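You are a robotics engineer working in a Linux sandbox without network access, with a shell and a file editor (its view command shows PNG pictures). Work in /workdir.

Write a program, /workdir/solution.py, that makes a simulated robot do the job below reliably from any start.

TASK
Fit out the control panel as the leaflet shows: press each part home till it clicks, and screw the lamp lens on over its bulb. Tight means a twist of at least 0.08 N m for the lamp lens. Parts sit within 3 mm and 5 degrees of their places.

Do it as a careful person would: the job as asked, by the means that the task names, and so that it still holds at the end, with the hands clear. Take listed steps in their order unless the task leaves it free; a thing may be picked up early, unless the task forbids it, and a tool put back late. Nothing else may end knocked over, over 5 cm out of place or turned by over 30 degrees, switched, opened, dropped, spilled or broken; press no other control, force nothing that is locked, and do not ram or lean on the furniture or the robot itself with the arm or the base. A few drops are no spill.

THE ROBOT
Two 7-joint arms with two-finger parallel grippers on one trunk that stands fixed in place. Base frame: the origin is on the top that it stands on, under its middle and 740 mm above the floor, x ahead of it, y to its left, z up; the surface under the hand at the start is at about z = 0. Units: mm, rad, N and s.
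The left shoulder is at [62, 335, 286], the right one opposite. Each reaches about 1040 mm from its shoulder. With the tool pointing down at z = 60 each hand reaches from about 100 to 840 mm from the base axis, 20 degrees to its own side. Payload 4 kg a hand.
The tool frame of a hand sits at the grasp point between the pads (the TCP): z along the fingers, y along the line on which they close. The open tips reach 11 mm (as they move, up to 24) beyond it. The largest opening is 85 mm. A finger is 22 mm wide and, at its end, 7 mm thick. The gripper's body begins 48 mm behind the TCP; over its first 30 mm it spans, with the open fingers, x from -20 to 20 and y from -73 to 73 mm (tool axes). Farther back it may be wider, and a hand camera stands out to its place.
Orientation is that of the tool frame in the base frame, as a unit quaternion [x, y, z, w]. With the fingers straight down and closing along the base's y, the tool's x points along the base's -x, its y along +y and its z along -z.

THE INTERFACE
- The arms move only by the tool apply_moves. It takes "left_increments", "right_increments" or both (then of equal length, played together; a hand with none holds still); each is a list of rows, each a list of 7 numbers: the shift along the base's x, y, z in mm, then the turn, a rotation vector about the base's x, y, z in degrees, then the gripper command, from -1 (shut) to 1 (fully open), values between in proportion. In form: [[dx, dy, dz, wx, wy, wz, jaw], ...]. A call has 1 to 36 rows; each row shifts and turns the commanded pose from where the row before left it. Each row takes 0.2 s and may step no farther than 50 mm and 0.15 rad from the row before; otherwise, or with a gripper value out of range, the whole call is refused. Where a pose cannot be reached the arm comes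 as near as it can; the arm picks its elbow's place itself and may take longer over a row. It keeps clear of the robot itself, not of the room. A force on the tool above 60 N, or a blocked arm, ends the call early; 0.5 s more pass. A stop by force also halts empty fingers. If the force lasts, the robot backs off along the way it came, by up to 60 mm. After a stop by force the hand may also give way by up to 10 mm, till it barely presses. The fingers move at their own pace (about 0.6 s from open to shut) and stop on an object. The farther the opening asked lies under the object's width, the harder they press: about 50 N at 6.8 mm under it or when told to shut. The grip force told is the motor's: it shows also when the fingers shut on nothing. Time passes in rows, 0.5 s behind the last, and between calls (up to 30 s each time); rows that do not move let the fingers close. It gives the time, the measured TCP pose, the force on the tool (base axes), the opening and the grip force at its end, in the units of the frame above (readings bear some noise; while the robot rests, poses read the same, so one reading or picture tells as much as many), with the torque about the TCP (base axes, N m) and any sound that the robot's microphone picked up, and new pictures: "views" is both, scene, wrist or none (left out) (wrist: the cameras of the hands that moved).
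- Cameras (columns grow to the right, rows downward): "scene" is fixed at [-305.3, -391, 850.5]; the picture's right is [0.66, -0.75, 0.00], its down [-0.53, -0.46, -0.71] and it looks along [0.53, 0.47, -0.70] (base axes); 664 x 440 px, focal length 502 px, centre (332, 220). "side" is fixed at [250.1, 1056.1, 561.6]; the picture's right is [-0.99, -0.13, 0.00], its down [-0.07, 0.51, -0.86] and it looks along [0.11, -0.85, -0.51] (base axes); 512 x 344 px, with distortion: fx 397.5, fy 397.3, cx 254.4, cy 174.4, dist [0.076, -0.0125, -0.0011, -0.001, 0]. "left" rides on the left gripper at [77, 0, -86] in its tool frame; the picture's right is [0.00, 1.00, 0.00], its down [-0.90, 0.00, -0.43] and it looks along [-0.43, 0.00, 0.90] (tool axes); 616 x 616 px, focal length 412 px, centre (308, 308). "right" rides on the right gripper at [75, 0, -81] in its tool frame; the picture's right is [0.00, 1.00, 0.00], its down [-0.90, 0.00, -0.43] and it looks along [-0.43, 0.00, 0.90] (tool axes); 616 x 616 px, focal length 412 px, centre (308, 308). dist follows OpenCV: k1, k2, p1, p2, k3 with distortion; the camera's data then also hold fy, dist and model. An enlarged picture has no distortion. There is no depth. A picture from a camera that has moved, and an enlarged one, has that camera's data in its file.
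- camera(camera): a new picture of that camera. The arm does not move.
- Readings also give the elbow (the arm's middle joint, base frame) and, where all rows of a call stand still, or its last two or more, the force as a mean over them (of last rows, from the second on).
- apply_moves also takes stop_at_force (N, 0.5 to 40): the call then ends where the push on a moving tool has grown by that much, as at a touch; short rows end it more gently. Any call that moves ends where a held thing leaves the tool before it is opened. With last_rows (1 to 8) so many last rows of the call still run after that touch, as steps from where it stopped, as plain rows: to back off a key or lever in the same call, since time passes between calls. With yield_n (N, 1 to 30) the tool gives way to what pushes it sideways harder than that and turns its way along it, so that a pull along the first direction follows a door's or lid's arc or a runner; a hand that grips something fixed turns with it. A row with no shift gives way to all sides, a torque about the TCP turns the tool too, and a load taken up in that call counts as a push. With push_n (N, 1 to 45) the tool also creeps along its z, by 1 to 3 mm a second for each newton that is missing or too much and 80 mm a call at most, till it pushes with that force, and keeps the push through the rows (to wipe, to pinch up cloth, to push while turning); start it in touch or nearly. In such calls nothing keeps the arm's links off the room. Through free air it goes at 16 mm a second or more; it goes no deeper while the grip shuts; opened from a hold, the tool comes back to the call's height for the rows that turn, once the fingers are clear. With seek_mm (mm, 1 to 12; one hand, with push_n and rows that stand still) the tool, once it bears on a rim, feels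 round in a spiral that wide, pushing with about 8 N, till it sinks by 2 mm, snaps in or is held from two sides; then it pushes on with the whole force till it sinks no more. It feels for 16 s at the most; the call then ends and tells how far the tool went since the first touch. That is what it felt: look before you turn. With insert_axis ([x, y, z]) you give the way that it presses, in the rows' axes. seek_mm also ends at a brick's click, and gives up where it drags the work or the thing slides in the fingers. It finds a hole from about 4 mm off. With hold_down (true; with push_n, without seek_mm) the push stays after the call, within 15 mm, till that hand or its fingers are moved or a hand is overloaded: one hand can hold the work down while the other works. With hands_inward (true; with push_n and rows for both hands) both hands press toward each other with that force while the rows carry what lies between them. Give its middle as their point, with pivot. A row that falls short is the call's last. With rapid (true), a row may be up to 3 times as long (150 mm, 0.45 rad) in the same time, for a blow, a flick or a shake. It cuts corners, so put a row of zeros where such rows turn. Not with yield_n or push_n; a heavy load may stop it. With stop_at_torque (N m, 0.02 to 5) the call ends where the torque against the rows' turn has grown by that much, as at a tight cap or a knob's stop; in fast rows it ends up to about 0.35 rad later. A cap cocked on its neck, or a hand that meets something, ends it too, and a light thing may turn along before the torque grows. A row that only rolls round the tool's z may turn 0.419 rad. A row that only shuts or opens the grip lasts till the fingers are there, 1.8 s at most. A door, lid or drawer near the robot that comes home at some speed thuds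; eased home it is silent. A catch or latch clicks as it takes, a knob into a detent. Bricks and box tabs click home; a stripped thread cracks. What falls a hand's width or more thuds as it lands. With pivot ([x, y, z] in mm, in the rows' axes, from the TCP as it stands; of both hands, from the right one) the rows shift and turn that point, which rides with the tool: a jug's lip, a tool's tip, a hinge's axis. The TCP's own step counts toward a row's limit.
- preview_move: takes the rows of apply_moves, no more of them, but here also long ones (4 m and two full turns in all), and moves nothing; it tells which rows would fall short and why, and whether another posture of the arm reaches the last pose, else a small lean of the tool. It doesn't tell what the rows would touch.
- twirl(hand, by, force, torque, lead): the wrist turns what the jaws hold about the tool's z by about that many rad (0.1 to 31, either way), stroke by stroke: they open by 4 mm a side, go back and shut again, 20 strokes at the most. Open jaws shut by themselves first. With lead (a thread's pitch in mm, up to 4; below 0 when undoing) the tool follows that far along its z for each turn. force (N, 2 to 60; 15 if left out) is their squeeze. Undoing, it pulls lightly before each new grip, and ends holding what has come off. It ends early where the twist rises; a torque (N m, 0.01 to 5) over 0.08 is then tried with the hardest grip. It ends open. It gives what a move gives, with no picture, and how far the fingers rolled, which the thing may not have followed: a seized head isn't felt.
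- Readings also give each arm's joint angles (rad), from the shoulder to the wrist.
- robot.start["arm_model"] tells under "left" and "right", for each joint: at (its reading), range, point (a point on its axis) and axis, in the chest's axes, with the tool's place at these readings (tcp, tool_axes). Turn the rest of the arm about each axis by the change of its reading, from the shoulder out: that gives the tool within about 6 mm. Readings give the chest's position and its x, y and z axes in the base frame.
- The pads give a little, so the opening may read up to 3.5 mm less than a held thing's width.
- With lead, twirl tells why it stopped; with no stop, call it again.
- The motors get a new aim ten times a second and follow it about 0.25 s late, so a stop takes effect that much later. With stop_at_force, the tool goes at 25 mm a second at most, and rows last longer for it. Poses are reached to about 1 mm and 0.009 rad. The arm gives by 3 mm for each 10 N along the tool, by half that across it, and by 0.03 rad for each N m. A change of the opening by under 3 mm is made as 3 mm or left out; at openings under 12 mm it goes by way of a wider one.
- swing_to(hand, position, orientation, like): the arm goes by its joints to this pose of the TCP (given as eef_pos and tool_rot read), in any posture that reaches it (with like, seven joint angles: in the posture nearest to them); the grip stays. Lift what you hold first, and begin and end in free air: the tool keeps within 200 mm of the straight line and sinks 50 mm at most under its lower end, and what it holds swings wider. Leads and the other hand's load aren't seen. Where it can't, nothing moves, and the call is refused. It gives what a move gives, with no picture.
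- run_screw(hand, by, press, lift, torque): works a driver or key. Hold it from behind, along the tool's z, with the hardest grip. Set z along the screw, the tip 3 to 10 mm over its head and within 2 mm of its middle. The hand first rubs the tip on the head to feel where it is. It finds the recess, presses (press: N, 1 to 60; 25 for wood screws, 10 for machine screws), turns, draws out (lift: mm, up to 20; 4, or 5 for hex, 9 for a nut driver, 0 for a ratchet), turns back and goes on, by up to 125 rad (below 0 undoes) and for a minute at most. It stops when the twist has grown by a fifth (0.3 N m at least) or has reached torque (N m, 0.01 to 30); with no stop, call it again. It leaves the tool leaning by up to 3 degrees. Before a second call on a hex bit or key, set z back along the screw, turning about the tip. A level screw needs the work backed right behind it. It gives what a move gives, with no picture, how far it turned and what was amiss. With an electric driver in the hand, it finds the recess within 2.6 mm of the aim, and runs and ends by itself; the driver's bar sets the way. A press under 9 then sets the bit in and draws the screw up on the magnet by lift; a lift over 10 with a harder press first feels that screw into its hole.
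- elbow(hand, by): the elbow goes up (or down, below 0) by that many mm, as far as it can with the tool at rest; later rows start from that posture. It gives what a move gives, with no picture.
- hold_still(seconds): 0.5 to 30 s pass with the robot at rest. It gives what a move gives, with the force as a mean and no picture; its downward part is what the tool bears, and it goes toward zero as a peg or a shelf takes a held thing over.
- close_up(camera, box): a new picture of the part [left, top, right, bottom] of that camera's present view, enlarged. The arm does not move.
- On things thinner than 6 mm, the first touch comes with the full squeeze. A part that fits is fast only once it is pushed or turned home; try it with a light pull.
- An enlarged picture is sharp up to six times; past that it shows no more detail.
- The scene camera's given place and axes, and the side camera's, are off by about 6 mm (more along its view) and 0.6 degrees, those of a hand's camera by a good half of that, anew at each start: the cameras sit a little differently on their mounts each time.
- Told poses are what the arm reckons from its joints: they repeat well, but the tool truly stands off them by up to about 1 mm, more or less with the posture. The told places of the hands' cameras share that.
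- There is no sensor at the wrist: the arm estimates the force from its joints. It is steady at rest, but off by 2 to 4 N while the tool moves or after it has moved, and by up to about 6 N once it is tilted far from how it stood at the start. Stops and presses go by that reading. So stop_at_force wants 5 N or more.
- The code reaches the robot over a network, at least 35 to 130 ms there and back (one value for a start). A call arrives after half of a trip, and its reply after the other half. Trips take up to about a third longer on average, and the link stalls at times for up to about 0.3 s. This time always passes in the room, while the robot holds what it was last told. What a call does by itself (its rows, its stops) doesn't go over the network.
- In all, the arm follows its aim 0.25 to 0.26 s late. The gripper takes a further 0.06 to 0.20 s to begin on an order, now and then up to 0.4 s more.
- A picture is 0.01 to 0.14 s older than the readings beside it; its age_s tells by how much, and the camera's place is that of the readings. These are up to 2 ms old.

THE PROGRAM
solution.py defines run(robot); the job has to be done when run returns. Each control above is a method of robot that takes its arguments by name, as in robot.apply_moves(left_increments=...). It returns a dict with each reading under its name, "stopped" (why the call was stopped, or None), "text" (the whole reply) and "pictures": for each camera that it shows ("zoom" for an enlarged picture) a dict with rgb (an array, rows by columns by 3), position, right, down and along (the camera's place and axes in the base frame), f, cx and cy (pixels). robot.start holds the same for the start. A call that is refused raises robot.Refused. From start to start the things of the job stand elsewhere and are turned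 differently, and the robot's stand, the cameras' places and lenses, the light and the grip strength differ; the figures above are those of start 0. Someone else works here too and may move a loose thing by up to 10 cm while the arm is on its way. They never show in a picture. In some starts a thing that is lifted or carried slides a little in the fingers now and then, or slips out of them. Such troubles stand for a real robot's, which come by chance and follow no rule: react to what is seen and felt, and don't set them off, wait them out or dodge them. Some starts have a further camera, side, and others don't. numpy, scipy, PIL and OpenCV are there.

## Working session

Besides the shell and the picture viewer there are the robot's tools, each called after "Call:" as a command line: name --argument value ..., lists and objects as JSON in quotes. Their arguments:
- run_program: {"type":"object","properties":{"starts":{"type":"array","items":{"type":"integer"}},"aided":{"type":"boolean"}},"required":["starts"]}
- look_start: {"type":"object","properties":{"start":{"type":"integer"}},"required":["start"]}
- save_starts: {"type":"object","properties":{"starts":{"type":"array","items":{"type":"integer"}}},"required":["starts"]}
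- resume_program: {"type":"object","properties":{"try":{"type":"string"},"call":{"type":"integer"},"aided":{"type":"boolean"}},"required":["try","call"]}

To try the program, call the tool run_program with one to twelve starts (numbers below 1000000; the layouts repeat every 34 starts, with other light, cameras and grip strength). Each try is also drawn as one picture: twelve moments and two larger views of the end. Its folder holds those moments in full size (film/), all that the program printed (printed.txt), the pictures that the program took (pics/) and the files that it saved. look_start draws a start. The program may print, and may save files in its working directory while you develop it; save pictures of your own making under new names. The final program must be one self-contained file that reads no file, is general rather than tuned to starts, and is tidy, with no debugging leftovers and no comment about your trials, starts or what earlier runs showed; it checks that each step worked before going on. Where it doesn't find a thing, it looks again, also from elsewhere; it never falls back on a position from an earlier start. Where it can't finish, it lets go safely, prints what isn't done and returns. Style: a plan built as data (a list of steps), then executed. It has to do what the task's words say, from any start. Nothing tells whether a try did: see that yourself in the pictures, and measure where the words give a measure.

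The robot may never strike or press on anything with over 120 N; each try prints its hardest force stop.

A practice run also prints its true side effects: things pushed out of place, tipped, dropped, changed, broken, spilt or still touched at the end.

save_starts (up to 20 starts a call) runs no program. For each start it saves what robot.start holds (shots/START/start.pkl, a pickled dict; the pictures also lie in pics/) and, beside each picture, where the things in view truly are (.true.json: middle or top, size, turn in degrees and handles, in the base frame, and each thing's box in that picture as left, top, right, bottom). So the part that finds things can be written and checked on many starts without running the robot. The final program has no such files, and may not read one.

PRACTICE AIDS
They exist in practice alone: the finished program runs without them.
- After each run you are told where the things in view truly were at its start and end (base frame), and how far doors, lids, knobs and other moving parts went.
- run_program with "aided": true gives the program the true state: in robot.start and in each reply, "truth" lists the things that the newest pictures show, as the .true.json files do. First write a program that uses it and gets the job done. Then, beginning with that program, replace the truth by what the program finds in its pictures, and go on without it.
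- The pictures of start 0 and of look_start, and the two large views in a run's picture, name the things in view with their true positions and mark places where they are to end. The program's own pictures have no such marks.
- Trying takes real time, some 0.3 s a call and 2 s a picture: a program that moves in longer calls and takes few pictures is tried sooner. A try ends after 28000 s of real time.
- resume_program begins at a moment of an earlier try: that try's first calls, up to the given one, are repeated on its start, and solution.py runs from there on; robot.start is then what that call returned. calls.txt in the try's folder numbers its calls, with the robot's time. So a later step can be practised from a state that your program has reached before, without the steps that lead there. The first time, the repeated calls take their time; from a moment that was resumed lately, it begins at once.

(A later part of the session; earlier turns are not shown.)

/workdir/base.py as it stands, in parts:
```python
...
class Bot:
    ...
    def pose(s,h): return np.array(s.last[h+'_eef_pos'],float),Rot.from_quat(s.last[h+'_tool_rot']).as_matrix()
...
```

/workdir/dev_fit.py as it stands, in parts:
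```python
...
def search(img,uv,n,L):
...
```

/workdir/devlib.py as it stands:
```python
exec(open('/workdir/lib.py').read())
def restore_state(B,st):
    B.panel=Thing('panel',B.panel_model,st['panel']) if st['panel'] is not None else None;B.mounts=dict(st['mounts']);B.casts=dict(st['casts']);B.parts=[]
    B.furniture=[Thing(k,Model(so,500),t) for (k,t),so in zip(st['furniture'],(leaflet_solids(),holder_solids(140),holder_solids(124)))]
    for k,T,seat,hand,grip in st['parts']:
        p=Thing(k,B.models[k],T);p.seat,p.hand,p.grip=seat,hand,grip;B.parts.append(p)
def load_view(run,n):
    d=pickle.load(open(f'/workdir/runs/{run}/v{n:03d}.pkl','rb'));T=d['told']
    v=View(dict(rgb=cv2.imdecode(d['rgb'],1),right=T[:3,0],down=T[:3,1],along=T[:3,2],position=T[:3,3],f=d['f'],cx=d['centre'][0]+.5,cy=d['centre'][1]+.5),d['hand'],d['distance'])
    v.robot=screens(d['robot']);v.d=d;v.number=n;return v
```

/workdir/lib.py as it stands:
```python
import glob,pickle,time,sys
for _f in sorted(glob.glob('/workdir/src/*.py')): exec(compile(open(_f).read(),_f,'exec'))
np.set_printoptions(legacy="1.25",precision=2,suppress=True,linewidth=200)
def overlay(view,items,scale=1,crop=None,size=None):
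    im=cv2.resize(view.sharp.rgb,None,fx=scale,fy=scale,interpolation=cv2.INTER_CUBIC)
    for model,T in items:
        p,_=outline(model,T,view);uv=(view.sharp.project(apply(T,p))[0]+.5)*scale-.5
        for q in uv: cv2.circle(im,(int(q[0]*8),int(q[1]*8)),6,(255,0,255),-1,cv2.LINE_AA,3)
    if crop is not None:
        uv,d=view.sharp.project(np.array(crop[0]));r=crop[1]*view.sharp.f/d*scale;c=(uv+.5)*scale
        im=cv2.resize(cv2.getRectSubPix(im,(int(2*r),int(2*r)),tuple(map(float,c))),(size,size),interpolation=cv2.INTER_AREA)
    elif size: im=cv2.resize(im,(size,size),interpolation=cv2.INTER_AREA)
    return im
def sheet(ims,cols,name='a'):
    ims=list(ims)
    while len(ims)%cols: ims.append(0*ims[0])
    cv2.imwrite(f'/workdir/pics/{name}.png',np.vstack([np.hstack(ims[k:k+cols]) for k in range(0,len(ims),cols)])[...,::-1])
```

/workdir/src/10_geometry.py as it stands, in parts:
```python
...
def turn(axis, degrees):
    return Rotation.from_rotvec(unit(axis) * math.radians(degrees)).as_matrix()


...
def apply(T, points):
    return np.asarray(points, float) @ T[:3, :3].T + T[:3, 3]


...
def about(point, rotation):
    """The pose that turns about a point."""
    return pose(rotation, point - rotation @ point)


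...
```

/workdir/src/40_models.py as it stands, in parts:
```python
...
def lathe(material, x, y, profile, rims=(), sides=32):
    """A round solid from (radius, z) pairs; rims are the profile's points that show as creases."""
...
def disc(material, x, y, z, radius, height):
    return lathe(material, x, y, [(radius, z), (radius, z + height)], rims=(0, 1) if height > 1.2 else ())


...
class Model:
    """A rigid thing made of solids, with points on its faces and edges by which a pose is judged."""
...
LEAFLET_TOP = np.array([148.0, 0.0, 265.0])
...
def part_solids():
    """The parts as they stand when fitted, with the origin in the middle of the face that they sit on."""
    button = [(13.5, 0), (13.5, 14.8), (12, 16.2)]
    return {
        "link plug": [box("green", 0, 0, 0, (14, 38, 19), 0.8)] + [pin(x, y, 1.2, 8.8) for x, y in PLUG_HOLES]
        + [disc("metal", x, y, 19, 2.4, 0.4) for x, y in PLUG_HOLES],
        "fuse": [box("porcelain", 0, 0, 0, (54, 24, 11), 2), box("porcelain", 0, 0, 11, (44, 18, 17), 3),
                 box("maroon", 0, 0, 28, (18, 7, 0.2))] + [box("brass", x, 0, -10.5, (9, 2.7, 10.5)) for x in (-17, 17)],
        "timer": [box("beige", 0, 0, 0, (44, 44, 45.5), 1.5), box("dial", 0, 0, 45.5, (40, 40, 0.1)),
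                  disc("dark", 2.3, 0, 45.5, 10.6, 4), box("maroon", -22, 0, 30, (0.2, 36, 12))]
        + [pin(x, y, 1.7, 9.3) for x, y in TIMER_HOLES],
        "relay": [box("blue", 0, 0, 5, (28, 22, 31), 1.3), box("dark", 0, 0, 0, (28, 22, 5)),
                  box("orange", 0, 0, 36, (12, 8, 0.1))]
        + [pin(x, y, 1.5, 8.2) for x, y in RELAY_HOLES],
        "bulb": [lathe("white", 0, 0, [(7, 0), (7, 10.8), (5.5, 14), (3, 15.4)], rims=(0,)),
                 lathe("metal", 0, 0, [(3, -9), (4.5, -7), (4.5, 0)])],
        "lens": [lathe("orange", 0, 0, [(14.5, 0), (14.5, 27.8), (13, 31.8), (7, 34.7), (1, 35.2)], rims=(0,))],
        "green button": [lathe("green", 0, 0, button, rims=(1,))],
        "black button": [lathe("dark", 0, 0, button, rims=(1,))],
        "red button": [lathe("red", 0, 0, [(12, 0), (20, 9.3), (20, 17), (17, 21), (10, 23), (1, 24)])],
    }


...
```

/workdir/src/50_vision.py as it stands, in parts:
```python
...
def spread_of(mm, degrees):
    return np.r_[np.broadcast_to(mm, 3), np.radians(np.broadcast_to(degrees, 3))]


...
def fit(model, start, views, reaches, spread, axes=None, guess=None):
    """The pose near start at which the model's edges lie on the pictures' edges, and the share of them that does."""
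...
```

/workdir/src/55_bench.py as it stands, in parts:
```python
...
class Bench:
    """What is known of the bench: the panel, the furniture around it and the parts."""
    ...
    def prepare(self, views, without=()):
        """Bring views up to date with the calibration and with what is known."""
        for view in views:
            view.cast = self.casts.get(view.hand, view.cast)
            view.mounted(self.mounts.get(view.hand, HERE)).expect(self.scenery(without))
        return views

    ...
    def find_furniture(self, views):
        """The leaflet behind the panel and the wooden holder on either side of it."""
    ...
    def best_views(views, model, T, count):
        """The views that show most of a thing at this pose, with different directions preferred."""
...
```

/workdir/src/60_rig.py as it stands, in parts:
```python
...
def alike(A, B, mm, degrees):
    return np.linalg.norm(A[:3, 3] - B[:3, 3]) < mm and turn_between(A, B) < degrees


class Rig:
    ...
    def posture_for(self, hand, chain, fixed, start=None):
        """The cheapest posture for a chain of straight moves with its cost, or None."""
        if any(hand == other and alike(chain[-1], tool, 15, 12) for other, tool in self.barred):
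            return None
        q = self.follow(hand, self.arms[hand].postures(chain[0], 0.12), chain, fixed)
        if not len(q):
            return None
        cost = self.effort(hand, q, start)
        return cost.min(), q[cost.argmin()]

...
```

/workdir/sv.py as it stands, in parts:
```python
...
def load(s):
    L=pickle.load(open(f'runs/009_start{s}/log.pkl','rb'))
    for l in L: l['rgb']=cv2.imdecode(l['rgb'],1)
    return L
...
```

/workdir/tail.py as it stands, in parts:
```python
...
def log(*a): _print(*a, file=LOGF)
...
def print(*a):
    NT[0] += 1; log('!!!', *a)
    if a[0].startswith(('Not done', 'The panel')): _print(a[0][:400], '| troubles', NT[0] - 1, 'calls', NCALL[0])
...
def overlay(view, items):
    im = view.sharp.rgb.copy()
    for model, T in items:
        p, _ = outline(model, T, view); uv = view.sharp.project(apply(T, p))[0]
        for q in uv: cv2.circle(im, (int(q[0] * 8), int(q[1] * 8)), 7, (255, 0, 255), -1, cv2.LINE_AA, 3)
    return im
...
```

```bash
cd /workdir && sed -n '1,/^def best_poses/p' src/50_vision.py
```

```text
ALBEDO = {"wood": 0.0, "grey": 0.48, "white": 0.75, "pine": 0.4}
BEARINGS = 8
EDGE_WORTH = 5.0
WOBBLE = np.array([0.3, 0.3, 0.3, 0.0006, 0.0006, 0.0006])
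MOUNT_SPREAD = np.array([5, 5, 10, 0.01, 0.01, 0.01])


def spread_of(mm, degrees):
    return np.r_[np.broadcast_to(mm, 3), np.radians(np.broadcast_to(degrees, 3))]


def screens(blocks):
    """Blocks as (solids, pose) pairs, for what only hides things."""
    return [([Solid((CORNERS[:, None] * b[12:15] + b[15] * FACINGS).reshape(-1, 3), None)],
             pose(b[3:12].reshape(3, 3).T, b[:3])) for b in blocks]


class Camera:
    """A pinhole camera and a picture of it."""

    def __init__(self, T, f, centre, rgb):
        self.pose, self.f, self.centre, self.rgb = T, f, centre, rgb
        self.size = np.array(rgb.shape[1::-1])

    @property
    def eye(self):
        return self.pose[:3, 3]

    def project(self, points):
        local = (points - self.eye) @ self.pose[:3, :3]
        return local[..., :2] / np.maximum(local[..., 2:], 1) * self.f + self.centre, local[..., 2]

    def rays(self, pixels):
        return np.concatenate([(pixels - self.centre) / self.f, np.ones((*pixels.shape[:-1], 1))], -1) @ self.pose[:3, :3].T


class View(Camera):
    """A picture at the resolution for searching, and what the known things lead one to expect in its pixels."""

    def __init__(self, picture, hand, distance):
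        axes = np.column_stack([picture[name] for name in ("right", "down", "along")])
        self.told = pose(Rotation.from_matrix(axes).as_matrix(), picture["position"])
        rgb, centre = np.ascontiguousarray(picture["rgb"][..., :3]), np.array([picture["cx"], picture["cy"]])
        self.sharp = Camera(self.told, picture["f"], centre - 0.5, rgb)
        shrink = max(1, round(0.5 * picture["f"] / distance))
        rgb = cv2.resize(rgb, None, fx=1 / shrink, fy=1 / shrink, interpolation=cv2.INTER_AREA)
        super().__init__(self.told, picture["f"] / shrink, centre / shrink - 0.5, rgb)
        self.hand, self.scale, self.cast, self.robot, self.open_light = hand, self.f / distance, np.zeros(2), [], True
        self.edges = self.edge_maps()

    def mounted(self, mount):
        self.pose = self.sharp.pose = self.told @ mount
        return self

    def lookup(self, points):
        """The pixel of each point, and whether the point shows there."""
        pixels, depth = self.project(points)
        u, v = np.moveaxis(np.clip(pixels + 0.5, 0, self.size - 1).astype(int), -1, 0)
        inside = ((pixels >= 0) & (pixels <= self.size - 1)).all(-1) & (depth > 20)
        return (v, u), inside & (depth < self.depth[v, u] + 2.5)

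    def edge_maps(self):
        """Per bearing of an edge's normal, how near each pixel lies to such an edge, less what is usual around it."""
        image = cv2.GaussianBlur(cv2.log(self.rgb.astype(np.float32) + 30), (0, 0), 0.8)
        dx, dy = (cv2.Sobel(image, -1, *order, scale=1 / 8) for order in ((1, 0), (0, 1)))
        xx, yy, xy = (dx * dx).mean(2), (dy * dy).mean(2), (dx * dy).mean(2)
        angle, slope = 0.5 * np.arctan2(2 * xy, xx - yy), 1000 * np.sqrt(xx + yy)
        found = cv2.Canny(*((slope * wave(angle)).astype(np.int16) for wave in (np.cos, np.sin)), 22, 45, L2gradient=True)
        maps, window = [], 2 * int(12 * self.scale) + 1
        for k in range(BEARINGS):
            apart = (found == 0) | (np.cos(2 * angle - 2 * math.pi * k / BEARINGS) < 0.75)
            distance = cv2.distanceTransform(apart.astype(np.uint8), cv2.DIST_L2, 3)
            distance = np.minimum(distance / max(1.2, 0.9 * self.scale), 50)
            near = 0.7 / (1 + distance ** 2) + 0.45 / (1 + (distance / 3) ** 2)
            maps.append((100 * (near - cv2.blur(near, (window, window)) - 0.15)).astype(np.int8))
        return np.array(maps)

    def expect(self, things):
        """Work out depth and material in each pixel from (solids, pose) pairs."""
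        self.depth = np.full(self.size[::-1], 3000, np.float32)
        self.label = np.full(self.size[::-1], UNKNOWN, np.uint8)
        for solids, T in things + self.robot:
            self.draw(solids, T)
        a, b, light = self.tones()
        light = light - self.lighting(a, b, light)
        blown = np.clip((self.rgb.min(2) - np.float32(238)) / 14, 0, 1)
        self.tone = tone_index(a * (1 - blown), b * (1 - blown), light + blown * np.maximum(0.95 - light, 0))
        return self.explain()

    def draw(self, solids, T):
        eye = apply(inverse(T), self.eye)
        for solid in solids:
            pixels, depth = self.project(apply(T, solid.corners))
            left, top = np.clip(pixels.min(0), 0, self.size).astype(int)
            right, bottom = np.clip(pixels.max(0) + 2, 0, self.size).astype(int)
            if depth.max() < 20 or right - left < 2 or bottom - top < 2:
                continue
            columns, rows = (right - left + 1) // 2, (bottom - top + 1) // 2
            grid = np.stack(np.meshgrid(left - 0.5 + (np.arange(columns) + 0.5) * (right - left) / columns,
                                        top - 0.5 + (np.arange(rows) + 0.5) * (bottom - top) / rows), -1)
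            depth = solid.entry(eye, self.rays(grid).reshape(-1, 3) @ T[:3, :3]).reshape(rows, columns)
            depth = cv2.resize(depth.astype(np.float32), (right - left, bottom - top), interpolation=cv2.INTER_NEAREST_EXACT)
            nearer = depth < self.depth[top:bottom, left:right] + 0.3
            self.depth[top:bottom, left:right][nearer] = depth[nearer]
            self.label[top:bottom, left:right][nearer] = MATERIALS.index(solid.material) if solid.material else UNKNOWN

    def tones(self):
        """Two ratios between the colours, and the brightness, all as logarithms."""
        red, green, blue = cv2.split(cv2.log(cv2.GaussianBlur(self.rgb.astype(np.float32), (0, 0), 0.6) + 12))
        return red - green - np.float32(self.cast[0]), green - blue - np.float32(self.cast[1]), (red + green + blue) / 3

    def lighting(self, a, b, light):
        """How bright the bench's wood would be around each pixel."""
        usual = np.array([(*COLOURS[name][:2], ALBEDO.get(name, np.nan)) for name in MATERIALS] + [(0, 0, np.nan)], np.float32)
        miss = np.dstack([a, b, light])[::6, ::6] - usual[self.label[::6, ::6]]
        level = miss[..., 2]
        known = np.isfinite(level) & (np.hypot(miss[..., 0], miss[..., 1]) < 0.15)
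        if known.mean() < 0.08:
            return np.float32(np.median(light) - 0.2)
        field = np.full_like(level, np.median(level[known]))
        level = np.where(known, level, field)
        for tolerance, blur in ((0.3, 22 * self.scale), (0.15, 14 * self.scale), (0.1, 8 * self.scale)):
            weight = known / (1 + ((level - field) / tolerance) ** 2) ** 2 + np.float32(1e-3)
            field = cv2.GaussianBlur(weight * level, (0, 0), blur) / cv2.GaussianBlur(weight, (0, 0), blur)
        return cv2.resize(field, tuple(map(int, self.size)))

    def explain(self):
        """How well each pixel suits what is expected there or just beside it, as a logarithm."""
        usual = np.zeros(self.label.shape, np.float32)
        for k in np.flatnonzero(np.bincount(self.label.ravel())):
            near = cv2.dilate((self.label == k).astype(np.uint8), np.ones((5, 5), np.uint8)) > 0
            suits = SUITS[k, UP if MATERIALS[k] in ("wood", "paper") else ANY_SLOPE].take(self.tone[near]) if k < UNKNOWN else 0.8
            usual[near] = np.maximum(usual[near], suits)
        self.usual = np.log((usual if self.open_light else 0 * usual + 0.15) + np.float32(0.2))
        return self

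    def reach(self, x, y, z):
        """For points in the camera's axes: their pixels' flat indices, and whether they show."""
        scale = np.float32(self.f) / np.maximum(z, 20)
        u, v = x * scale + np.float32(self.centre[0] + 0.5), y * scale + np.float32(self.centre[1] + 0.5)
        inside = (u >= 0) & (u < self.size[0]) & (v >= 0) & (v < self.size[1]) & (z > 20)
        index = (v.astype(np.int32) * int(self.size[0]) + u.astype(np.int32)) * inside
        return index, inside & (z < self.depth.take(index) + 2.5)


def evidence(model, poses, view):
    """For each pose: the evidence of colours, that of edges, and the area of the model that shows."""
    results = []
    for batch in np.array_split(poses.astype(np.float32), 1 + len(poses) // 300):
        local = inverse(view.pose).astype(np.float32) @ batch
        R, t = local[:, :3, :3], local[:, :3, 3]
        toward = unit(-np.einsum("nji,nj->ni", R, t) - model.middle).astype(np.float32)
        side = (toward @ model.DIRECTIONS.T).argmax(1)
        index, shown = view.reach(*(R[:, i] @ model.points.T + t[:, i, None] for i in range(3)))
        weight = np.maximum(toward @ model.normals.T, 0) * model.shown[side] * shown
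        rise = batch[:, 2, :3] @ model.normals.T
        shade = sum((rise > slope).astype(np.int32) for slope in SLOPES) if view.open_light else IN_HAND
        gain = FAVOUR.take((model.materials * len(SHADES) + shade) * FAVOUR.shape[2] + view.tone.take(index))
        colours = (weight * (gain - view.usual.take(index))).sum(1)
        x, y, z = (R @ model.edges[side].swapaxes(1, 2) + t[..., None]).swapaxes(0, 1)
        dx, dy, dz = (R @ model.tangents[side].swapaxes(1, 2)).swapaxes(0, 1)
        index, shown = view.reach(x, y, z)
        bearing = (np.arctan2(x * dz - dx * z, dy * z - y * dz) * (BEARINGS / math.pi) + BEARINGS + 0.5).astype(np.int32)
        edges = (view.edges.take(bearing % BEARINGS * view.depth.size + index) * model.lengths[side] * shown).sum(1)
        results.append([colours, edges * EDGE_WORTH / 100, weight.sum(1)])
    return np.hstack(results)


def judge(model, poses, views):
    """The evidence for each pose, less charges for sinking into the bench and for an unlikely attitude."""
    sunk = np.maximum(-1.5 - (poses[:, 2, :3] @ model.points.T).min(1) - poses[:, 2, 3], 0) * (model.radius < 60)
    colours, edges, area = sum(evidence(model, poses, view) for view in views)
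    return colours + edges - area * (0.1 * sunk + 0.15 * model.upright * np.minimum(4 * (1 - poses[:, 2, 2]), 1))


def climb(model, poses, views, spread, rounds=8, tries=24, axes=None, keep=1.0):
    """Improve each pose by ever smaller random steps; gives the poses, best first, and their scores."""
    poses, axes = np.array(poses).reshape(-1, 4, 4), np.eye(3) if axes is None else axes
    for k in range(rounds):
        steps = RANDOM.normal(0, 1, (len(poses), tries, 6)) * spread * 0.75 ** k * RANDOM.uniform(0.2, 1, (len(poses), tries, 1))
        steps[:, 0] = 0
        turns = Rotation.from_rotvec(steps[..., 3:].reshape(-1, 3) @ axes.T).as_matrix()
        trial = poses.repeat(tries, 0)
        middles = trial[:, :3, :3] @ model.middle + trial[:, :3, 3] + steps[..., :3].reshape(-1, 3) @ axes.T
        turns = turns @ trial[:, :3, :3]
        trial = poses_of(turns, middles - turns @ model.middle)
        scores = judge(model, trial, views).reshape(-1, tries)
        order = np.argsort(-scores.max(1))[:math.ceil(keep * len(poses))]
        poses, scores = trial.reshape(-1, tries, 4, 4)[order, scores.argmax(1)[order]], scores.max(1)[order]
    return poses, scores


def outline(model, T, view):
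    """Points on the model's visible edges, and the edges' normals in the sharp picture."""
    camera, solids = view.sharp, []
    for solid in model.solids:
        pixels, depth = camera.project(apply(T, solid.corners))
        if depth.min() > 20 and (pixels.max(0) > 0).all() and (pixels.min(0) < camera.size).all():
            solids.append(solid)
    if not solids:
        return np.empty((0, 3)), np.empty((0, 2))
    local = inverse(T) @ view.pose
    points, tangents, lengths = contour(solids, local[:3, 3], local[:3, 2], spacing=0.8 if model.radius < 60 else 3.0)
    pixels, depth = camera.project(apply(T, points))
    normals = unit(camera.project(apply(T, points + 0.1 * tangents))[0] - pixels)[:, ::-1] * [1, -1]
    keep = (lengths > 0) & ((pixels > 5) & (pixels < camera.size - 6)).all(1)
    for side in (-2, 2):
        u, v = np.clip((pixels + 0.5) * view.f / camera.f + side * normals, 0, view.size - 1).astype(int).T
        keep &= depth < view.depth[v, u] + 5
    return points[keep], normals[keep]


def find_edges(model, T, view, reach):
    """Edge points of the model, the planes through the camera in which the picture has them, and their contrast."""
    points, normals = outline(model, T, view)
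    if not len(points):
        return points, points, np.empty(0)
    camera = view.sharp
    pixels, depth = camera.project(apply(T, points))
    reach = float(np.clip(reach * camera.f / np.median(depth), 1.5, 40))
    offsets = np.arange(-math.ceil(reach) - 2, math.ceil(reach) + 2.1, 0.5)
    image, profile = cv2.GaussianBlur(camera.rgb.astype(np.float32), (0, 0), 0.7), 0
    for along in (-1.5, 0, 1.5):
        line = ((pixels + along * normals[:, ::-1] * [1, -1])[:, None] + offsets[:, None] * normals[:, None]).astype(np.float32)
        profile = profile + cv2.remap(image, line[..., 0], line[..., 1], cv2.INTER_LINEAR, borderMode=cv2.BORDER_REPLICATE) / 3
    slope = np.linalg.norm(profile[:, 4:] - profile[:, :-4], axis=2)
    before, here, after, offsets = slope[:, :-2], slope[:, 1:-1], slope[:, 2:], offsets[3:-3]
    merit = ((here >= before) & (here > after)) * np.minimum(here, 40) * np.exp(-0.5 * (offsets / (0.6 * reach)) ** 2)
    best = np.arange(len(points)), merit.argmax(1)
    offset = offsets[best[1]] + 0.25 * (before - after)[best] / np.minimum((before - 2 * here + after)[best], -1e-6)
    planes = unit(np.column_stack([camera.f * normals, -(normals * (pixels - camera.centre)).sum(1) - offset]))
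    return points, planes, np.where(merit[best] > 0, here[best], 0)


def adjust(found, views, start, axes, spread, tolerances, state=None, mounts=False):
    """Least squares for a step of the thing about the axes, a wobble of each view and a step of each camera mount."""
    count = len(views)
    prior = np.r_[spread, np.tile(WOBBLE, count), np.tile(MOUNT_SPREAD * (1 if mounts else 1e-4), 2)] ** -2.0
    state = np.zeros(len(prior)) if state is None else state
    for tolerance in tolerances:
        centred = axes @ nudge(state)
        T = centred @ inverse(axes) @ start
        normal, pull = np.diag(prior), prior * state
        for k, (view, (points, planes, contrast)) in enumerate(zip(views, found)):
            own, mount = np.arange(6) + 6 * (k + 1), np.arange(6) + 6 * (count + 1 + (view.hand == "right"))
            camera = view.pose @ nudge(state[own] + state[mount])
            local = apply(inverse(camera) @ T, points)
            miss = (planes * local).sum(1)
            facing = planes @ camera[:3, :3].T @ axes[:3, :3]
            lever = (apply(T, points) - centred[:3, 3]) @ axes[:3, :3]
            by_camera = -np.hstack([planes, np.cross(local, planes)])
            J = np.hstack([facing, np.cross(lever, facing), by_camera, by_camera])
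            scale = np.maximum(tolerance, 0.45 * local[:, 2] / view.sharp.f)
            weight = 0.15 * np.clip(contrast / 12 - 0.3, 0, 1) / scale ** 2 / (1 + (miss / scale) ** 2) ** 2
            columns = np.r_[np.arange(6), own, mount]
            normal[np.ix_(columns, columns)] += J.T @ (J * weight[:, None])
            pull[columns] += J.T @ (weight * miss)
        state = state - np.linalg.solve(normal, pull)
    return axes @ nudge(state) @ inverse(axes) @ start, state


def fit(model, start, views, reaches, spread, axes=None, guess=None):
    """The pose near start at which the model's edges lie on the pictures' edges, and the share of them that does."""
    axes = pose(None, apply(start, model.middle)) if axes is None else axes
    T = start if guess is None else guess
    state = np.r_[step_of(inverse(axes) @ T @ inverse(start) @ axes), np.zeros(6 * len(views) + 12)]
    for reach in reaches:
        seen = [view.pose @ inverse(view.pose @ nudge(state[6 * k + 6:6 * k + 12])) @ T for k, view in enumerate(views)]
        found = [find_edges(model, S, view, reach) for S, view in zip(seen, views)]
        T, state = adjust(found, views, start, axes, spread, reach * np.array([0.8, 0.5, 0.3, 0.3]), state)
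    shares = []
    for k, (view, (points, planes, contrast)) in enumerate(zip(views, found)):
        local = apply(inverse(view.pose @ nudge(state[6 * k + 6:6 * k + 12])) @ T, points)
        close = np.abs((planes * local).sum(1)) < np.maximum(0.35, 0.8 * local[:, 2] / view.sharp.f)
        shares += list(close * np.clip(contrast / 10 - 0.3, 0, 1))
    return T, sum(shares) / (len(shares) + 5)


CUBE_TURNS = Rotation.create_group("O").as_matrix()
LYING_TURNS = np.array([turn(Z, yaw) @ R for yaw in range(0, 90, 10) for R in CUBE_TURNS])


def centred(model, turns, middles):
    return poses_of(turns, middles - turns @ model.middle)


def best_poses(model, poses, views, count):
```

```bash
cd /workdir && cat > t_red.py <<'P'
exec(open('/workdir/devlib.py').read())
B=Bench()
sets=[]
for ns,flip in (([65,66],1),([69],1),([71],1),([67],1),([64],0)):
    vs=[load_view('017_start0',n) for n in ns]
    restore_state(B,vs[0].d['state']);p=[q for q in B.parts if q.kind=='red button'][0]
    B.prepare(vs,[p]);T=p.pose
    if flip: T=T@about(p.model.middle,turn(X,180))
    t=[t for t in vs[0].d['truth'] if 'red b' in t['name']][0]
    T=T.copy();T[:3,3]+=np.array(t['centre'])-apply(T,Z*12)
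    print(ns,t.get('size'),t['centre']);sets.append([vs,T])
def make(x):
    r,h,r1,h2,r3,h3,r4,h4,top,hole=x
    return Model([lathe("red",0,0,[(r1,h),(20,h+(20-r1)),(20,h2),(r3,h3),(r4,h4),(1,top)],rims=(0,)),lathe("red",0,0,[(r,0),(r,h)],rims=(0,)),disc("maroon",0,0,-.05,hole,.05)])
def score(x,keep=False):
    m=make(x);tot=[]
    for s in sets:
        T,sh=fit(m,s[1],s[0],(2,1,.6) if keep else (.8,.6),spread_of(2,3));tot.append(sh)
        if keep: s[1]=T
    return tot
x=np.array([11,9,19.5,15,17,20.5,10,23,24,5.5]);print(score(x,True))
for it in range(3):
    best=sum(score(x))
    for i in range(len(x)):
        for d in (1,-1,.4,-.4):
            for _ in range(3):
                y=x.copy();y[i]+=d
                if y[2]>20 or y[4]>20 or y[8]>24.3: break
                s=sum(score(y))
                if s>best+.004: x,best=y,s
                else: break
    print(x,np.round(score(x,True),2))
m=make(x)
sheet([overlay(v,[(m,T)],size=400) for vs,T in sets for v in vs],3)
P
time python3 t_red.py
```

```text
[65, 66] [40.0, 40.0, 24.0] [329.0, -284.0, 146.0]
[69] [40.0, 40.0, 24.0] [244.0, 62.0, 51.0]
[71] [40.0, 40.0, 24.0] [245.0, 61.0, 51.0]
[67] [40.0, 40.0, 24.0] [244.0, 61.0, 65.0]
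[64] [40.0, 40.0, 24.0] [301.0, -313.0, 12.0]
[0.67834204, 0.550565, 0.68910253, 0.5734989, 0.86538464]
[11.4  8.  19.5 17.  17.  20.5 10.  23.  24.   6.5] [0.78 0.82 0.87 0.64 0.97]
[11.4  8.6 19.5 17.6 17.  20.5 10.  23.  24.   6.5] [0.79 0.82 0.86 0.8  0.97]
[11.4  8.6 19.5 17.6 16.  20.5 10.  23.  24.   6.5] [0.8  0.82 0.86 0.8  0.97]
real	0m12.025s
user	0m12.290s
sys	0m0.148s
```

View /workdir/pics/a.png

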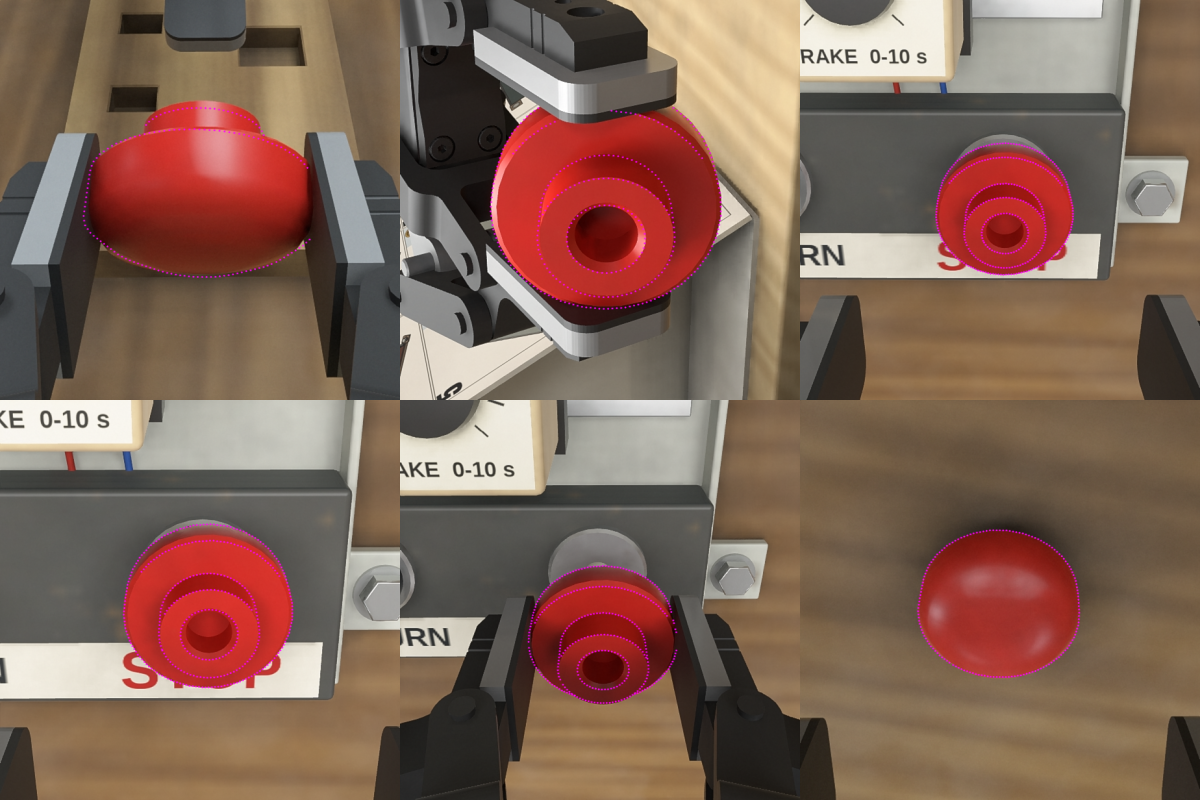

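```bash
cd /workdir && cat > ed.py <<'P'
def sub(f,a,b):
    f='/workdir/'+f;s=open(f).read(); assert s.count(a)==1,(f,a,s.count(a)); open(f,'w').write(s.replace(a,b))
def swap(f,a,b,new):
    f='/workdir/'+f;s=open(f).read();i=s.index(a);j=s.index(b,i+1) if b else len(s);open(f,'w').write(s[:i]+new+s[j:])
P
python3 - <<'P'
from ed import *
swap('src/40_models.py','        "green button": [lathe','    }','''        "green button": [lathe("green", 0, 0, button, rims=(1,)), disc("green", 0, 0, -0.05, 6.5, 0.05)],
        "black button": [lathe("dark", 0, 0, button, rims=(1,)), disc("dark", 0, 0, -0.05, 6.5, 0.05)],
        "red button": [lathe("red", 0, 0, [(19.5, 8.8), (20, 9.3), (20, 17.6), (16, 20.8), (10, 23), (1, 24)], rims=(0,)),
                       lathe("red", 0, 0, [(11.4, 0), (11.4, 8.8)], rims=(0,)), disc("red", 0, 0, -0.05, 6.5, 0.05)],
''')
sub('src/60_rig.py','if any(hand == other and alike(chain[-1], tool, 15, 12) for other, tool in self.barred):','if any(hand == other and alike(target, tool, 15, 12) for other, tool in self.barred for target in chain):')
P
grep -n "bulb" runs/017_start5/log.txt | cut -c1-200 | head -40; grep -n "bulb" runs/017_start1/log.txt | cut -c1-200 | head -12; grep -n "^1[01][0-9] " runs/017_start0/calls.txt | head -3; head -c 600 runs/017_start0/calls.txt
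```

```text
55:  find_parts v1-18 19s red button [  47. -509.   13.] 1.52; green button [ 149. -359.    8.] 1.47; lens [276. -34.  15.] 1.45; link plug [ 162. -137.    7.] 1.32; link plug [470.  57.   7.] 1.30; r
485:===== press in bulb 1 of 1 cpu 65 call 449
486: > pick_up bulb [518. -91.  10.] None
498:  inspect bulb v[60, 61, 62] trust 0.82 share 0.40 moved [ 1.3 10.3 -4.5] turned 134.8 TRUTH off [ 19.7 515.4  -0.9] tilt 93/90 
499:!!! press in bulb 1 of 1: the fingers find no room at the bulb
500: > pick_up bulb [519. -81.   6.] None
507:  inspect bulb v[63, 64, 65] trust 1.04 share 0.48 moved [0.9 6.7 4.1] turned 39.8 TRUTH off [ 20.9 520.9   6. ] tilt 132/90 
519:  inspect bulb v[64, 65, 66] trust 0.95 share 0.41 moved [ 0.1  5.2 -3.6] turned 119.7 TRUTH off [ 20.4 518.5   0.7] tilt 108/90 
520:!!! press in bulb 1 of 1: the fingers find no room at the bulb
521: > pick_up bulb [520. -69.   6.] None
530:  inspect bulb v[67, 68, 69] trust 0.92 share 0.41 moved [ 2.5 11.4 11.2] turned 5.1 TRUTH off [ 22.9 530.1  12.4] tilt 113/90 
534:  inspect bulb v[68, 69, 70] trust 1.01 share 0.49 moved [ 1.  -0.2  6. ] turned 6.8 TRUTH off [ 23.9 530.1  18.8] tilt 120/90 
539:  grasp bulb right w9 merit 0.33 fits False slant 30 RAISED
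540:!!! press in bulb 1 of 1: the right hand closed to 0 mm, not on the bulb as planned
543: > pick_up bulb [524. -58.  24.] None
552:  LOSE bulb [524. -58.  24.]
553:  inspect bulb v[71, 72] trust 0.29 share 0.49 moved [17.  -2.1  5. ] turned 31.3 TRUTH off [ 23.9 530.1  18.8] tilt 120/90 RAISED
554:!!! press in bulb 1 of 1: the bulb isn't where it was
563:  find_parts v73-75 1s  MISSING ['bulb']
576:  find_parts v76-81 1s bulb [ 503. -458.    7.] 0.85 MISSING []
577: > pick_up bulb [ 503. -458.    7.] None
584:  inspect bulb v[82, 83, 84] trust 0.89 share 0.31 moved [-0.2  1.3 -0.1] turned 57.4 TRUTH off [  6.  133.3  -1.6] tilt 73/90 
585:!!! press in bulb 1 of 1: the fingers find no room at the bulb
586: > pick_up bulb [ 502. -456.    7.] None
593:  inspect bulb v[85, 86, 87] trust 0.90 share 0.33 moved [0.6 0.2 1.9] turned 0.4 TRUTH off [  6.6 133.5   0.3] tilt 72/90 
594:!!! press in bulb 1 of 1: the fingers find no room at the bulb
595: > pick_up bulb [ 503. -456.    9.] None
602:  inspect bulb v[88, 89, 90] trust 0.90 share 0.34 moved [0.3 0.5 2.9] turned 4.7 TRUTH off [  6.7 133.9   2.9] tilt 68/90 
603:!!! press in bulb 1 of 1: the fingers find no room at the bulb
604: > pick_up bulb [ 503. -456.   12.] None
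611:  inspect bulb v[91, 92, 93] trust 0.87 share 0.32 moved [-0.5 -0.7 -3.8] turned 5.8 TRUTH off [  6.3 133.   -0.5] tilt 73/90 
612:!!! press in bulb 1 of 1: the fingers find no room at the bulb
839:!!! Not done: press in bulb 1 of 1 (the fingers find no room at the bulb)
56:  find_parts v1-18 22s red button [ 285. -579.   13.] 1.55; green button [ 456. -446.    8.] 1.40; lens [423. 166.  14.] 1.39; link plug [487. 202.   6.] 1.37; link plug [137. 141.   6.] 1.31; rela
71:  find_parts v19-24 7s  MISSING ['fuse', 'bulb']
105:  find_parts v25-35 7s fuse [ 15. 128.  10.] 1.14 MISSING ['bulb']
130:  find_parts v36-47 3s bulb [ 324. -260.   16.] 0.63 MISSING []
132: > pick_up bulb [ 324. -260.   16.] None
139:  inspect bulb v[48, 49, 50] trust 0.70 share 0.91 moved [-0.1 -0.2 -1.1] turned 1.6 TRUTH off [-0.1 -0.7 -0.2] tilt 89/90 
140:!!! press in link plug 1 of 2: the fingers find no room at the bulb
141: > pick_up bulb [ 324. -260.   15.] None
148:  inspect bulb v[51, 52, 53] trust 0.69 share 0.93 moved [-0.1  0.1 -0.2] turned 0.9 TRUTH off [-0.2 -0.6 -0.3] tilt 90/90 
149:!!! press in link plug 1 of 2: the fingers find no room at the bulb
545:===== press in bulb 1 of 1 cpu 93 call 539
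546: > pick_up bulb [ 324. -260.   15.] None
100:100 199.7 s hold_still
101:101 199.9 s close_up
102:102 200.9 s apply_moves
1 7.3 s apply_moves
2 10.3 s swing_to
3 16.5 s swing_to
4 17.4 s apply_moves
5 18.5 s hold_still
6 18.6 s close_up
7 23.2 s apply_moves
8 27.0 s apply_moves
9 27.9 s apply_moves
10 29.0 s hold_still
11 29.1 s close_up
12 34.9 s apply_moves
13 36.0 s hold_still
14 36.1 s close_up
15 38.2 s apply_moves
16 39.3 s hold_still
17 39.4 s close_up
18 42.7 s apply_moves
19 43.8 s hold_still
20 44.0 s close_up
21 48.1 s apply_moves
22 50.4 s apply_moves
23 51.5 s hold_still
24 51.6 s close_up
25 54.9 s apply_moves
26 56.0 s hold_still
27 56.1 s close_up
28 59.5 s apply_moves
29 60.6 s hold_still
30 60.8
```

```bash
cd /workdir && sed -n '/^def panel_solids/,/^def part_solids/p;/^def holder_solids/,$p' src/40_models.py; cat > t_a.py <<'P'
exec(open('/workdir/devlib.py').read())
B=Bench();ims=[]
st=pickle.load(open('runs/017_start5/ck/200.pkl','rb'))[0];restore_state(B,st);B.parts=[]
vs=[load_view('017_start5',n) for n in range(1,19)];L=B.furniture[0];B.prepare(vs,[L])
for v in B.best_views(vs,L.model,L.pose,4): ims.append(overlay(v,[(L.model,L.pose)],size=500))
ims+=[cv2.resize(cv2.imread(f'runs/017_start1/o{n:03d}.jpg')[...,::-1],(500,500)) for n in (48,50)]
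sheet(ims,3)
P
python3 t_a.py
```

```text
def panel_solids():
    """The panel, with the origin under its middle and the bar of buttons toward -x."""
    solids = [box("grey", 0, 0, 0, (226, 319, 4), crisp=False), box("dark", -83, 0, 15.5, (62, 320, 10.8), 1),
              box("white", -105, 0, 26.3, (18, 312, 0.05)), box("grey", 24, 0, 4, (9.6, 300, 14)),
              box("white", -10, 0, 4, (33.3, 300, 3.8))]
    for s in (-1, 1):
        solids += [box("grey", s * 112, 0, 0, (2.7, 320, 15.5)), box("grey", 0, s * 158.7, 0, (226.6, 2.7, 15.5))]
        for x in (-90, 90):
            solids += [box("grey", x, s * 171, 0, (26, 24, 3)), disc("metal", x, s * 172.5, 3, 7.2, 8)]
    for kind, material, size, holes, radius in (("relay", "dark", (46, 28), RELAY_HOLES, 2.9),
                                                ("timer", "dark", (50, 48), TIMER_HOLES, 3.4),
                                                ("link plug", "green", (18, 42), PLUG_HOLES, 2.7),
                                                ("fuse", "white", (70, 30), [], 0)):
        for x, y, z in SEATS[kind]:
            solids.append(box(material, x, y, 4, (*size, z - 4)))
            solids += [disc("dark", x + dx, y + dy, z, radius, 0.05) for dx, dy in holes]
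    solids += [box("dark", x + dx, y, z, (12.6, 5, 0.05)) for x, y, z in SEATS["fuse"] for dx in (-17, 17)]
    for x, y, _ in SEATS["green button"] + SEATS["black button"] + SEATS["red button"]:
        solids += [disc("metal", x, y, 26.3, 16, 3.7), lathe("white", x, y, [(5, 30), (5, 36.8), (3.4, 38.3)])]
    x, y, z = SEATS["bulb"][0]
    return solids + [disc("metal", x, y, 26.3, 16, 1.7), disc("dark", x, y, 28, 10, z - 28), disc("dark", x, y, z, 5.9, 0.05)]


def part_solids():
def holder_solids(depth):
    return [box("pine", 0, 0, 0, (depth, 160, 18))]


def leaflet_solids():
    """A sheet that leans back over a base, with the middle of its foot at the origin."""
    sheet = [(x + dx, y, z) for x, z in ((0, 0), (LEAFLET_TOP[0], LEAFLET_TOP[2])) for y in (-210, 210) for dx in (0, 2)]
    sheet, axes = Solid(sheet, "paper"), frame(LEAFLET_TOP, Y)
    sheet.block = block(LEAFLET_TOP / 2 + 17 * axes[:, 0], (40, 432, np.linalg.norm(LEAFLET_TOP) + 12), 0, axes)
    return [sheet, box("paper", 97, 0, 0, (192, 420, 1))]
```

View /workdir/pics/a.png

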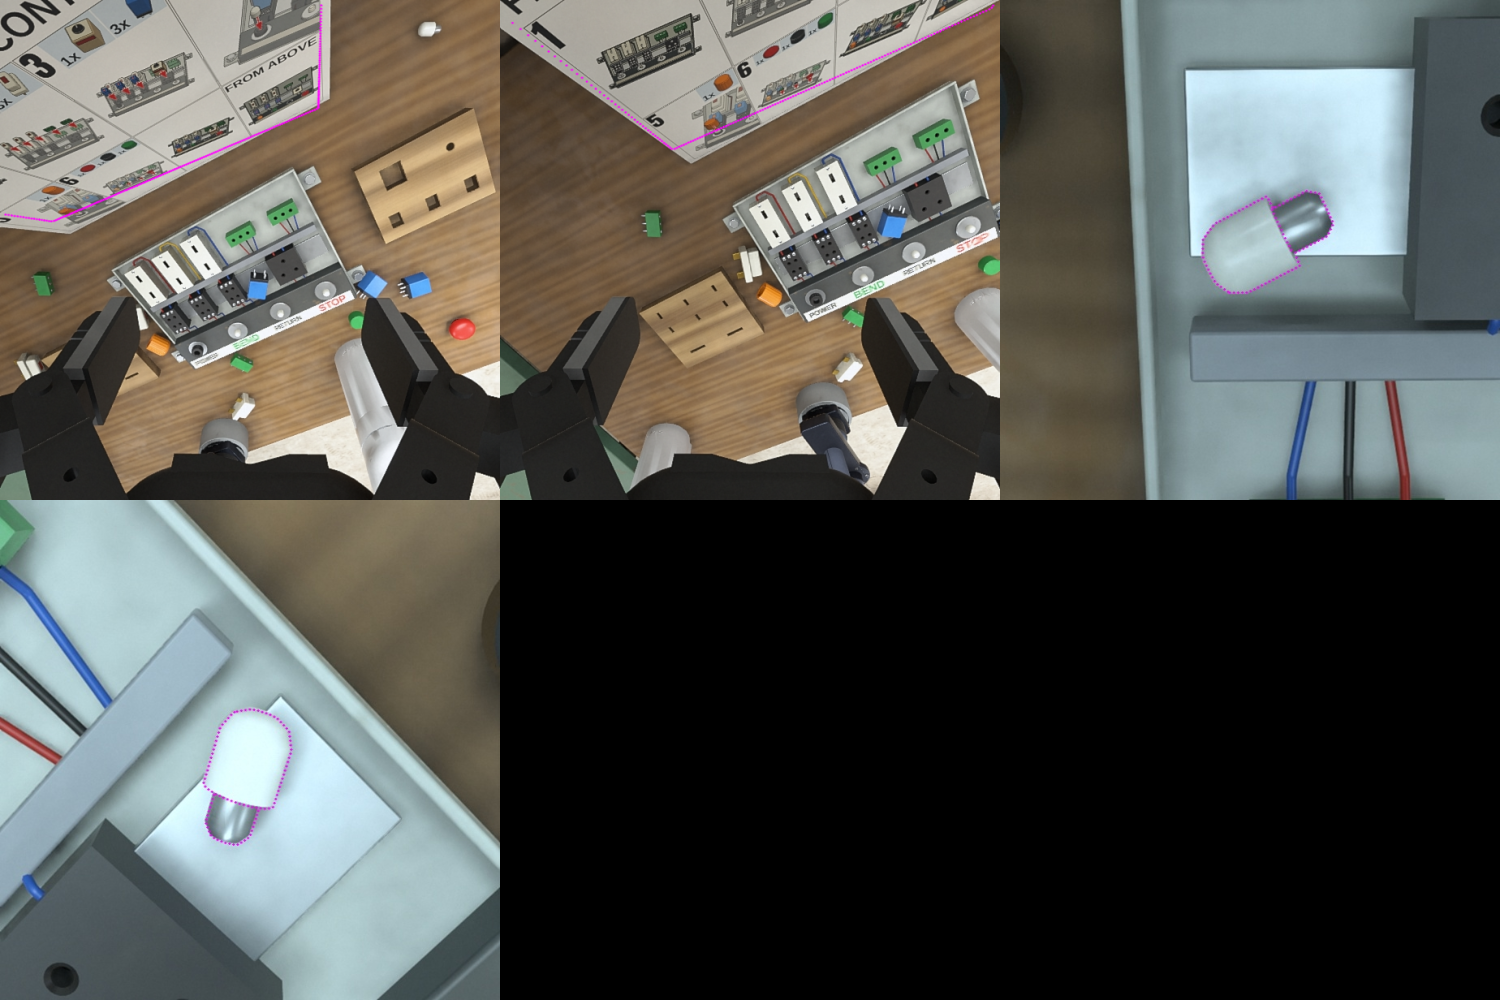

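```bash
cd /workdir && cat src/35_colours.py | cut -c1-200; ls runs/*/v018.pkl; cat > t_leaf.py <<'P'
exec(open('/workdir/devlib.py').read())
if len(sys.argv)>1: exec(open(sys.argv[1]).read())
B=Bench()
for run in sorted(glob.glob('runs/01[7-9]*/v018.pkl')+glob.glob('runs/02*/v018.pkl')):
    run=run.split('/')[1];log=open(f'runs/{run}/log.txt').read()
    import re;m=re.search(r'find_parts v1-(\d+)',log)
    if not m: continue
    n=int(m.group(1));vs=[load_view(run,k) for k in range(1,n+1)]
    restore_state(B,load_view(run,n+1).d['state']);B.parts=[]
    t0=time.time();B.find_furniture(vs);out=[]
    for f in B.furniture:
        c=apply(f.pose,LEAFLET_TOP/2+[22,0,0] if f.kind=='leaflet' else Z*9)
        ts=[t for v in vs for t in v.d['truth'] if f.kind in t['name']]
        t=min(ts,key=lambda t:np.linalg.norm(c-t['centre']))
        yaw=[t[k] for k in t if 'yaw' in k or 'turn' in k][0]
        out.append(f"{(c-t['centre'])[:2].round()} {np.degrees(np.arctan2(f.pose[1,0],f.pose[0,0]))-90-yaw:.1f}")
    print(run,out,f'{time.time()-t0:.0f}s')
print(t)
P
python3 t_leaf.py
```

```text
# Per material, lit from above: log(red / green), log(green / blue), the spread of both, how far gloss
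# may scale them, and the range of log brightness beside the bench's wood.
COLOURS = {
    "wood": (0.21, 0.25, 0.05, (0.55, 1.3), (-1.2, 0.1)),
    "pine": (0.2, 0.26, 0.045, (0.7, 1.2), (0.2, 0.6)),
    "grey": (0.0, 0.0, 0.04, (1, 1), (0.15, 0.65)),
    "white": (0.01, 0.0, 0.04, (1, 1), (0.6, 1.2)),
    "porcelain": (0.03, 0.04, 0.04, (0.0, 1.3), (0.55, 1.2)),
    "beige": (0.09, 0.17, 0.04, (0.65, 1.2), (0.45, 1.1)),
    "dial": (0.03, 0.07, 0.04, (0.0, 1.3), (0.4, 1.1)),
    "dark": (0.03, 0.01, 0.05, (0, 1.5), (-0.9, 0.05)),
    "metal": (0.01, -0.01, 0.05, (1, 1), (-0.1, 1.1)),
    "green": (-0.65, 0.5, 0.1, (0.4, 1.3), (-0.3, 0.4)),
    "blue": (-0.6, -0.44, 0.11, (0.35, 1.5), (-0.1, 0.5)),
    "red": (1.1, 0.1, 0.1, (0.4, 1.3), (-0.4, 0.4)),
    "maroon": (0.9, 0.1, 0.12, (0.35, 1.4), (-0.6, 0.3)),
    "orange": (0.46, 0.95, 0.11, (0.45, 1.5), (-0.1, 0.6)),
    "brass": (0.18, 0.6, 0.07, (0.65, 1.4), (-0.1, 1.0)),
    "paper": (0.02, 0.04, 0.045, (0.5, 1.5), (-0.1, 0.9)),
}
MATERIALS = list(COLOURS)
UNKNOWN = len(MATERIALS)
# Per slope of a face (down, sideways, slanted, up, any, any in a hand): how much darker it is, and how much
# the wood tints it.
SHADES = (((-1.2, -0.5), (0.3, 1.2)), ((-0.9, -0.25), (0.1, 0.9)), ((-0.5, 0.0), (0.0, 0.4)), ((0, 0), (0, 0)),
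          ((-1.0, 0.0), (0.0, 0.9)), ((-2.0, 0.7), (0.0, 1.4)))
UP, ANY_SLOPE, IN_HAND = 3, 4, 5
SLOPES = (-0.3, 0.3, 0.75)
GLARE = 0.85
TINT = np.array([0.09, 0.12])
HUES, LIGHTS = 0.25 * np.sinh((np.arange(44) - 20) / 8), np.arange(32) / 10 - 1.8


def tone_index(a, b, light):
    a, b = (np.clip(np.arcsinh(v * 4) * 8 + 20.5, 0, len(HUES) - 1).astype(np.int32) for v in (a, b))
    return (a * len(HUES) + b) * len(LIGHTS) + np.clip(light * 10 + 18.5, 0, len(LIGHTS) - 1).astype(np.int32)


def suitability():
    """How well each tone suits each material under each shade, from 0 to 1."""
    hues = np.stack(np.meshgrid(HUES, HUES, indexing="ij"), -1)[:, :, None]
    table = []
    for (a, b, spread, gloss, bright), (darker, tinted) in itertools.product(COLOURS.values(), SHADES):
        kinds = [s * np.array([a, b]) + t * TINT for s in np.linspace(*gloss, 14) for t in np.linspace(*tinted, 4)]
        miss = ((hues - kinds) ** 2).sum(-1).min(-1, keepdims=True)
        if bright[1] > 1:
            miss = np.minimum(miss, (hues ** 2).sum(-1) + (LIGHTS < GLARE))
        miss = miss / spread ** 2 + (LIGHTS - np.clip(LIGHTS, *np.add(bright, darker))) ** 2 / 0.12 ** 2
        table.append((1 + miss.ravel() / 6) ** -3)
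    return np.array(table, np.float32).reshape(UNKNOWN, len(SHADES), -1)


SUITS = suitability()
FAVOUR = np.log(SUITS + 0.06)
runs/010_start0/v018.pkl
runs/011_start0/v018.pkl
runs/012_start0/v018.pkl
runs/012_start28/v018.pkl
runs/012_start5/v018.pkl
runs/016_start0/v018.pkl
runs/016_start22/v018.pkl
runs/017_start0/v018.pkl
runs/017_start1/v018.pkl
runs/017_start22/v018.pkl
runs/017_start5/v018.pkl
017_start0 ['[ 3. -5.] 0.3', '[ 1. -1.] -0.1', '[ 1. -1.] -0.0'] 3s
017_start1 ['[1. 1.] -0.4', '[-0. -1.] 0.0', '[-0. -0.] 0.1'] 3s
017_start22 ['[-1. -0.] -0.2', '[ 0. -0.] -0.0', '[0. 0.] 0.0'] 2s
017_start5 ['[ 3. -2.] -1.5', '[1. 0.] -0.1', '[ 1. -1.] -0.1'] 3s
{'name': 'relay holder', 'centre': [330.0, -530.0, 9.0], 'size': [160.0, 124.0, 18.0], 'yaw': -90.0, 'tilt': 0, 'foot_top_z': [0.0, 18.0]}
```

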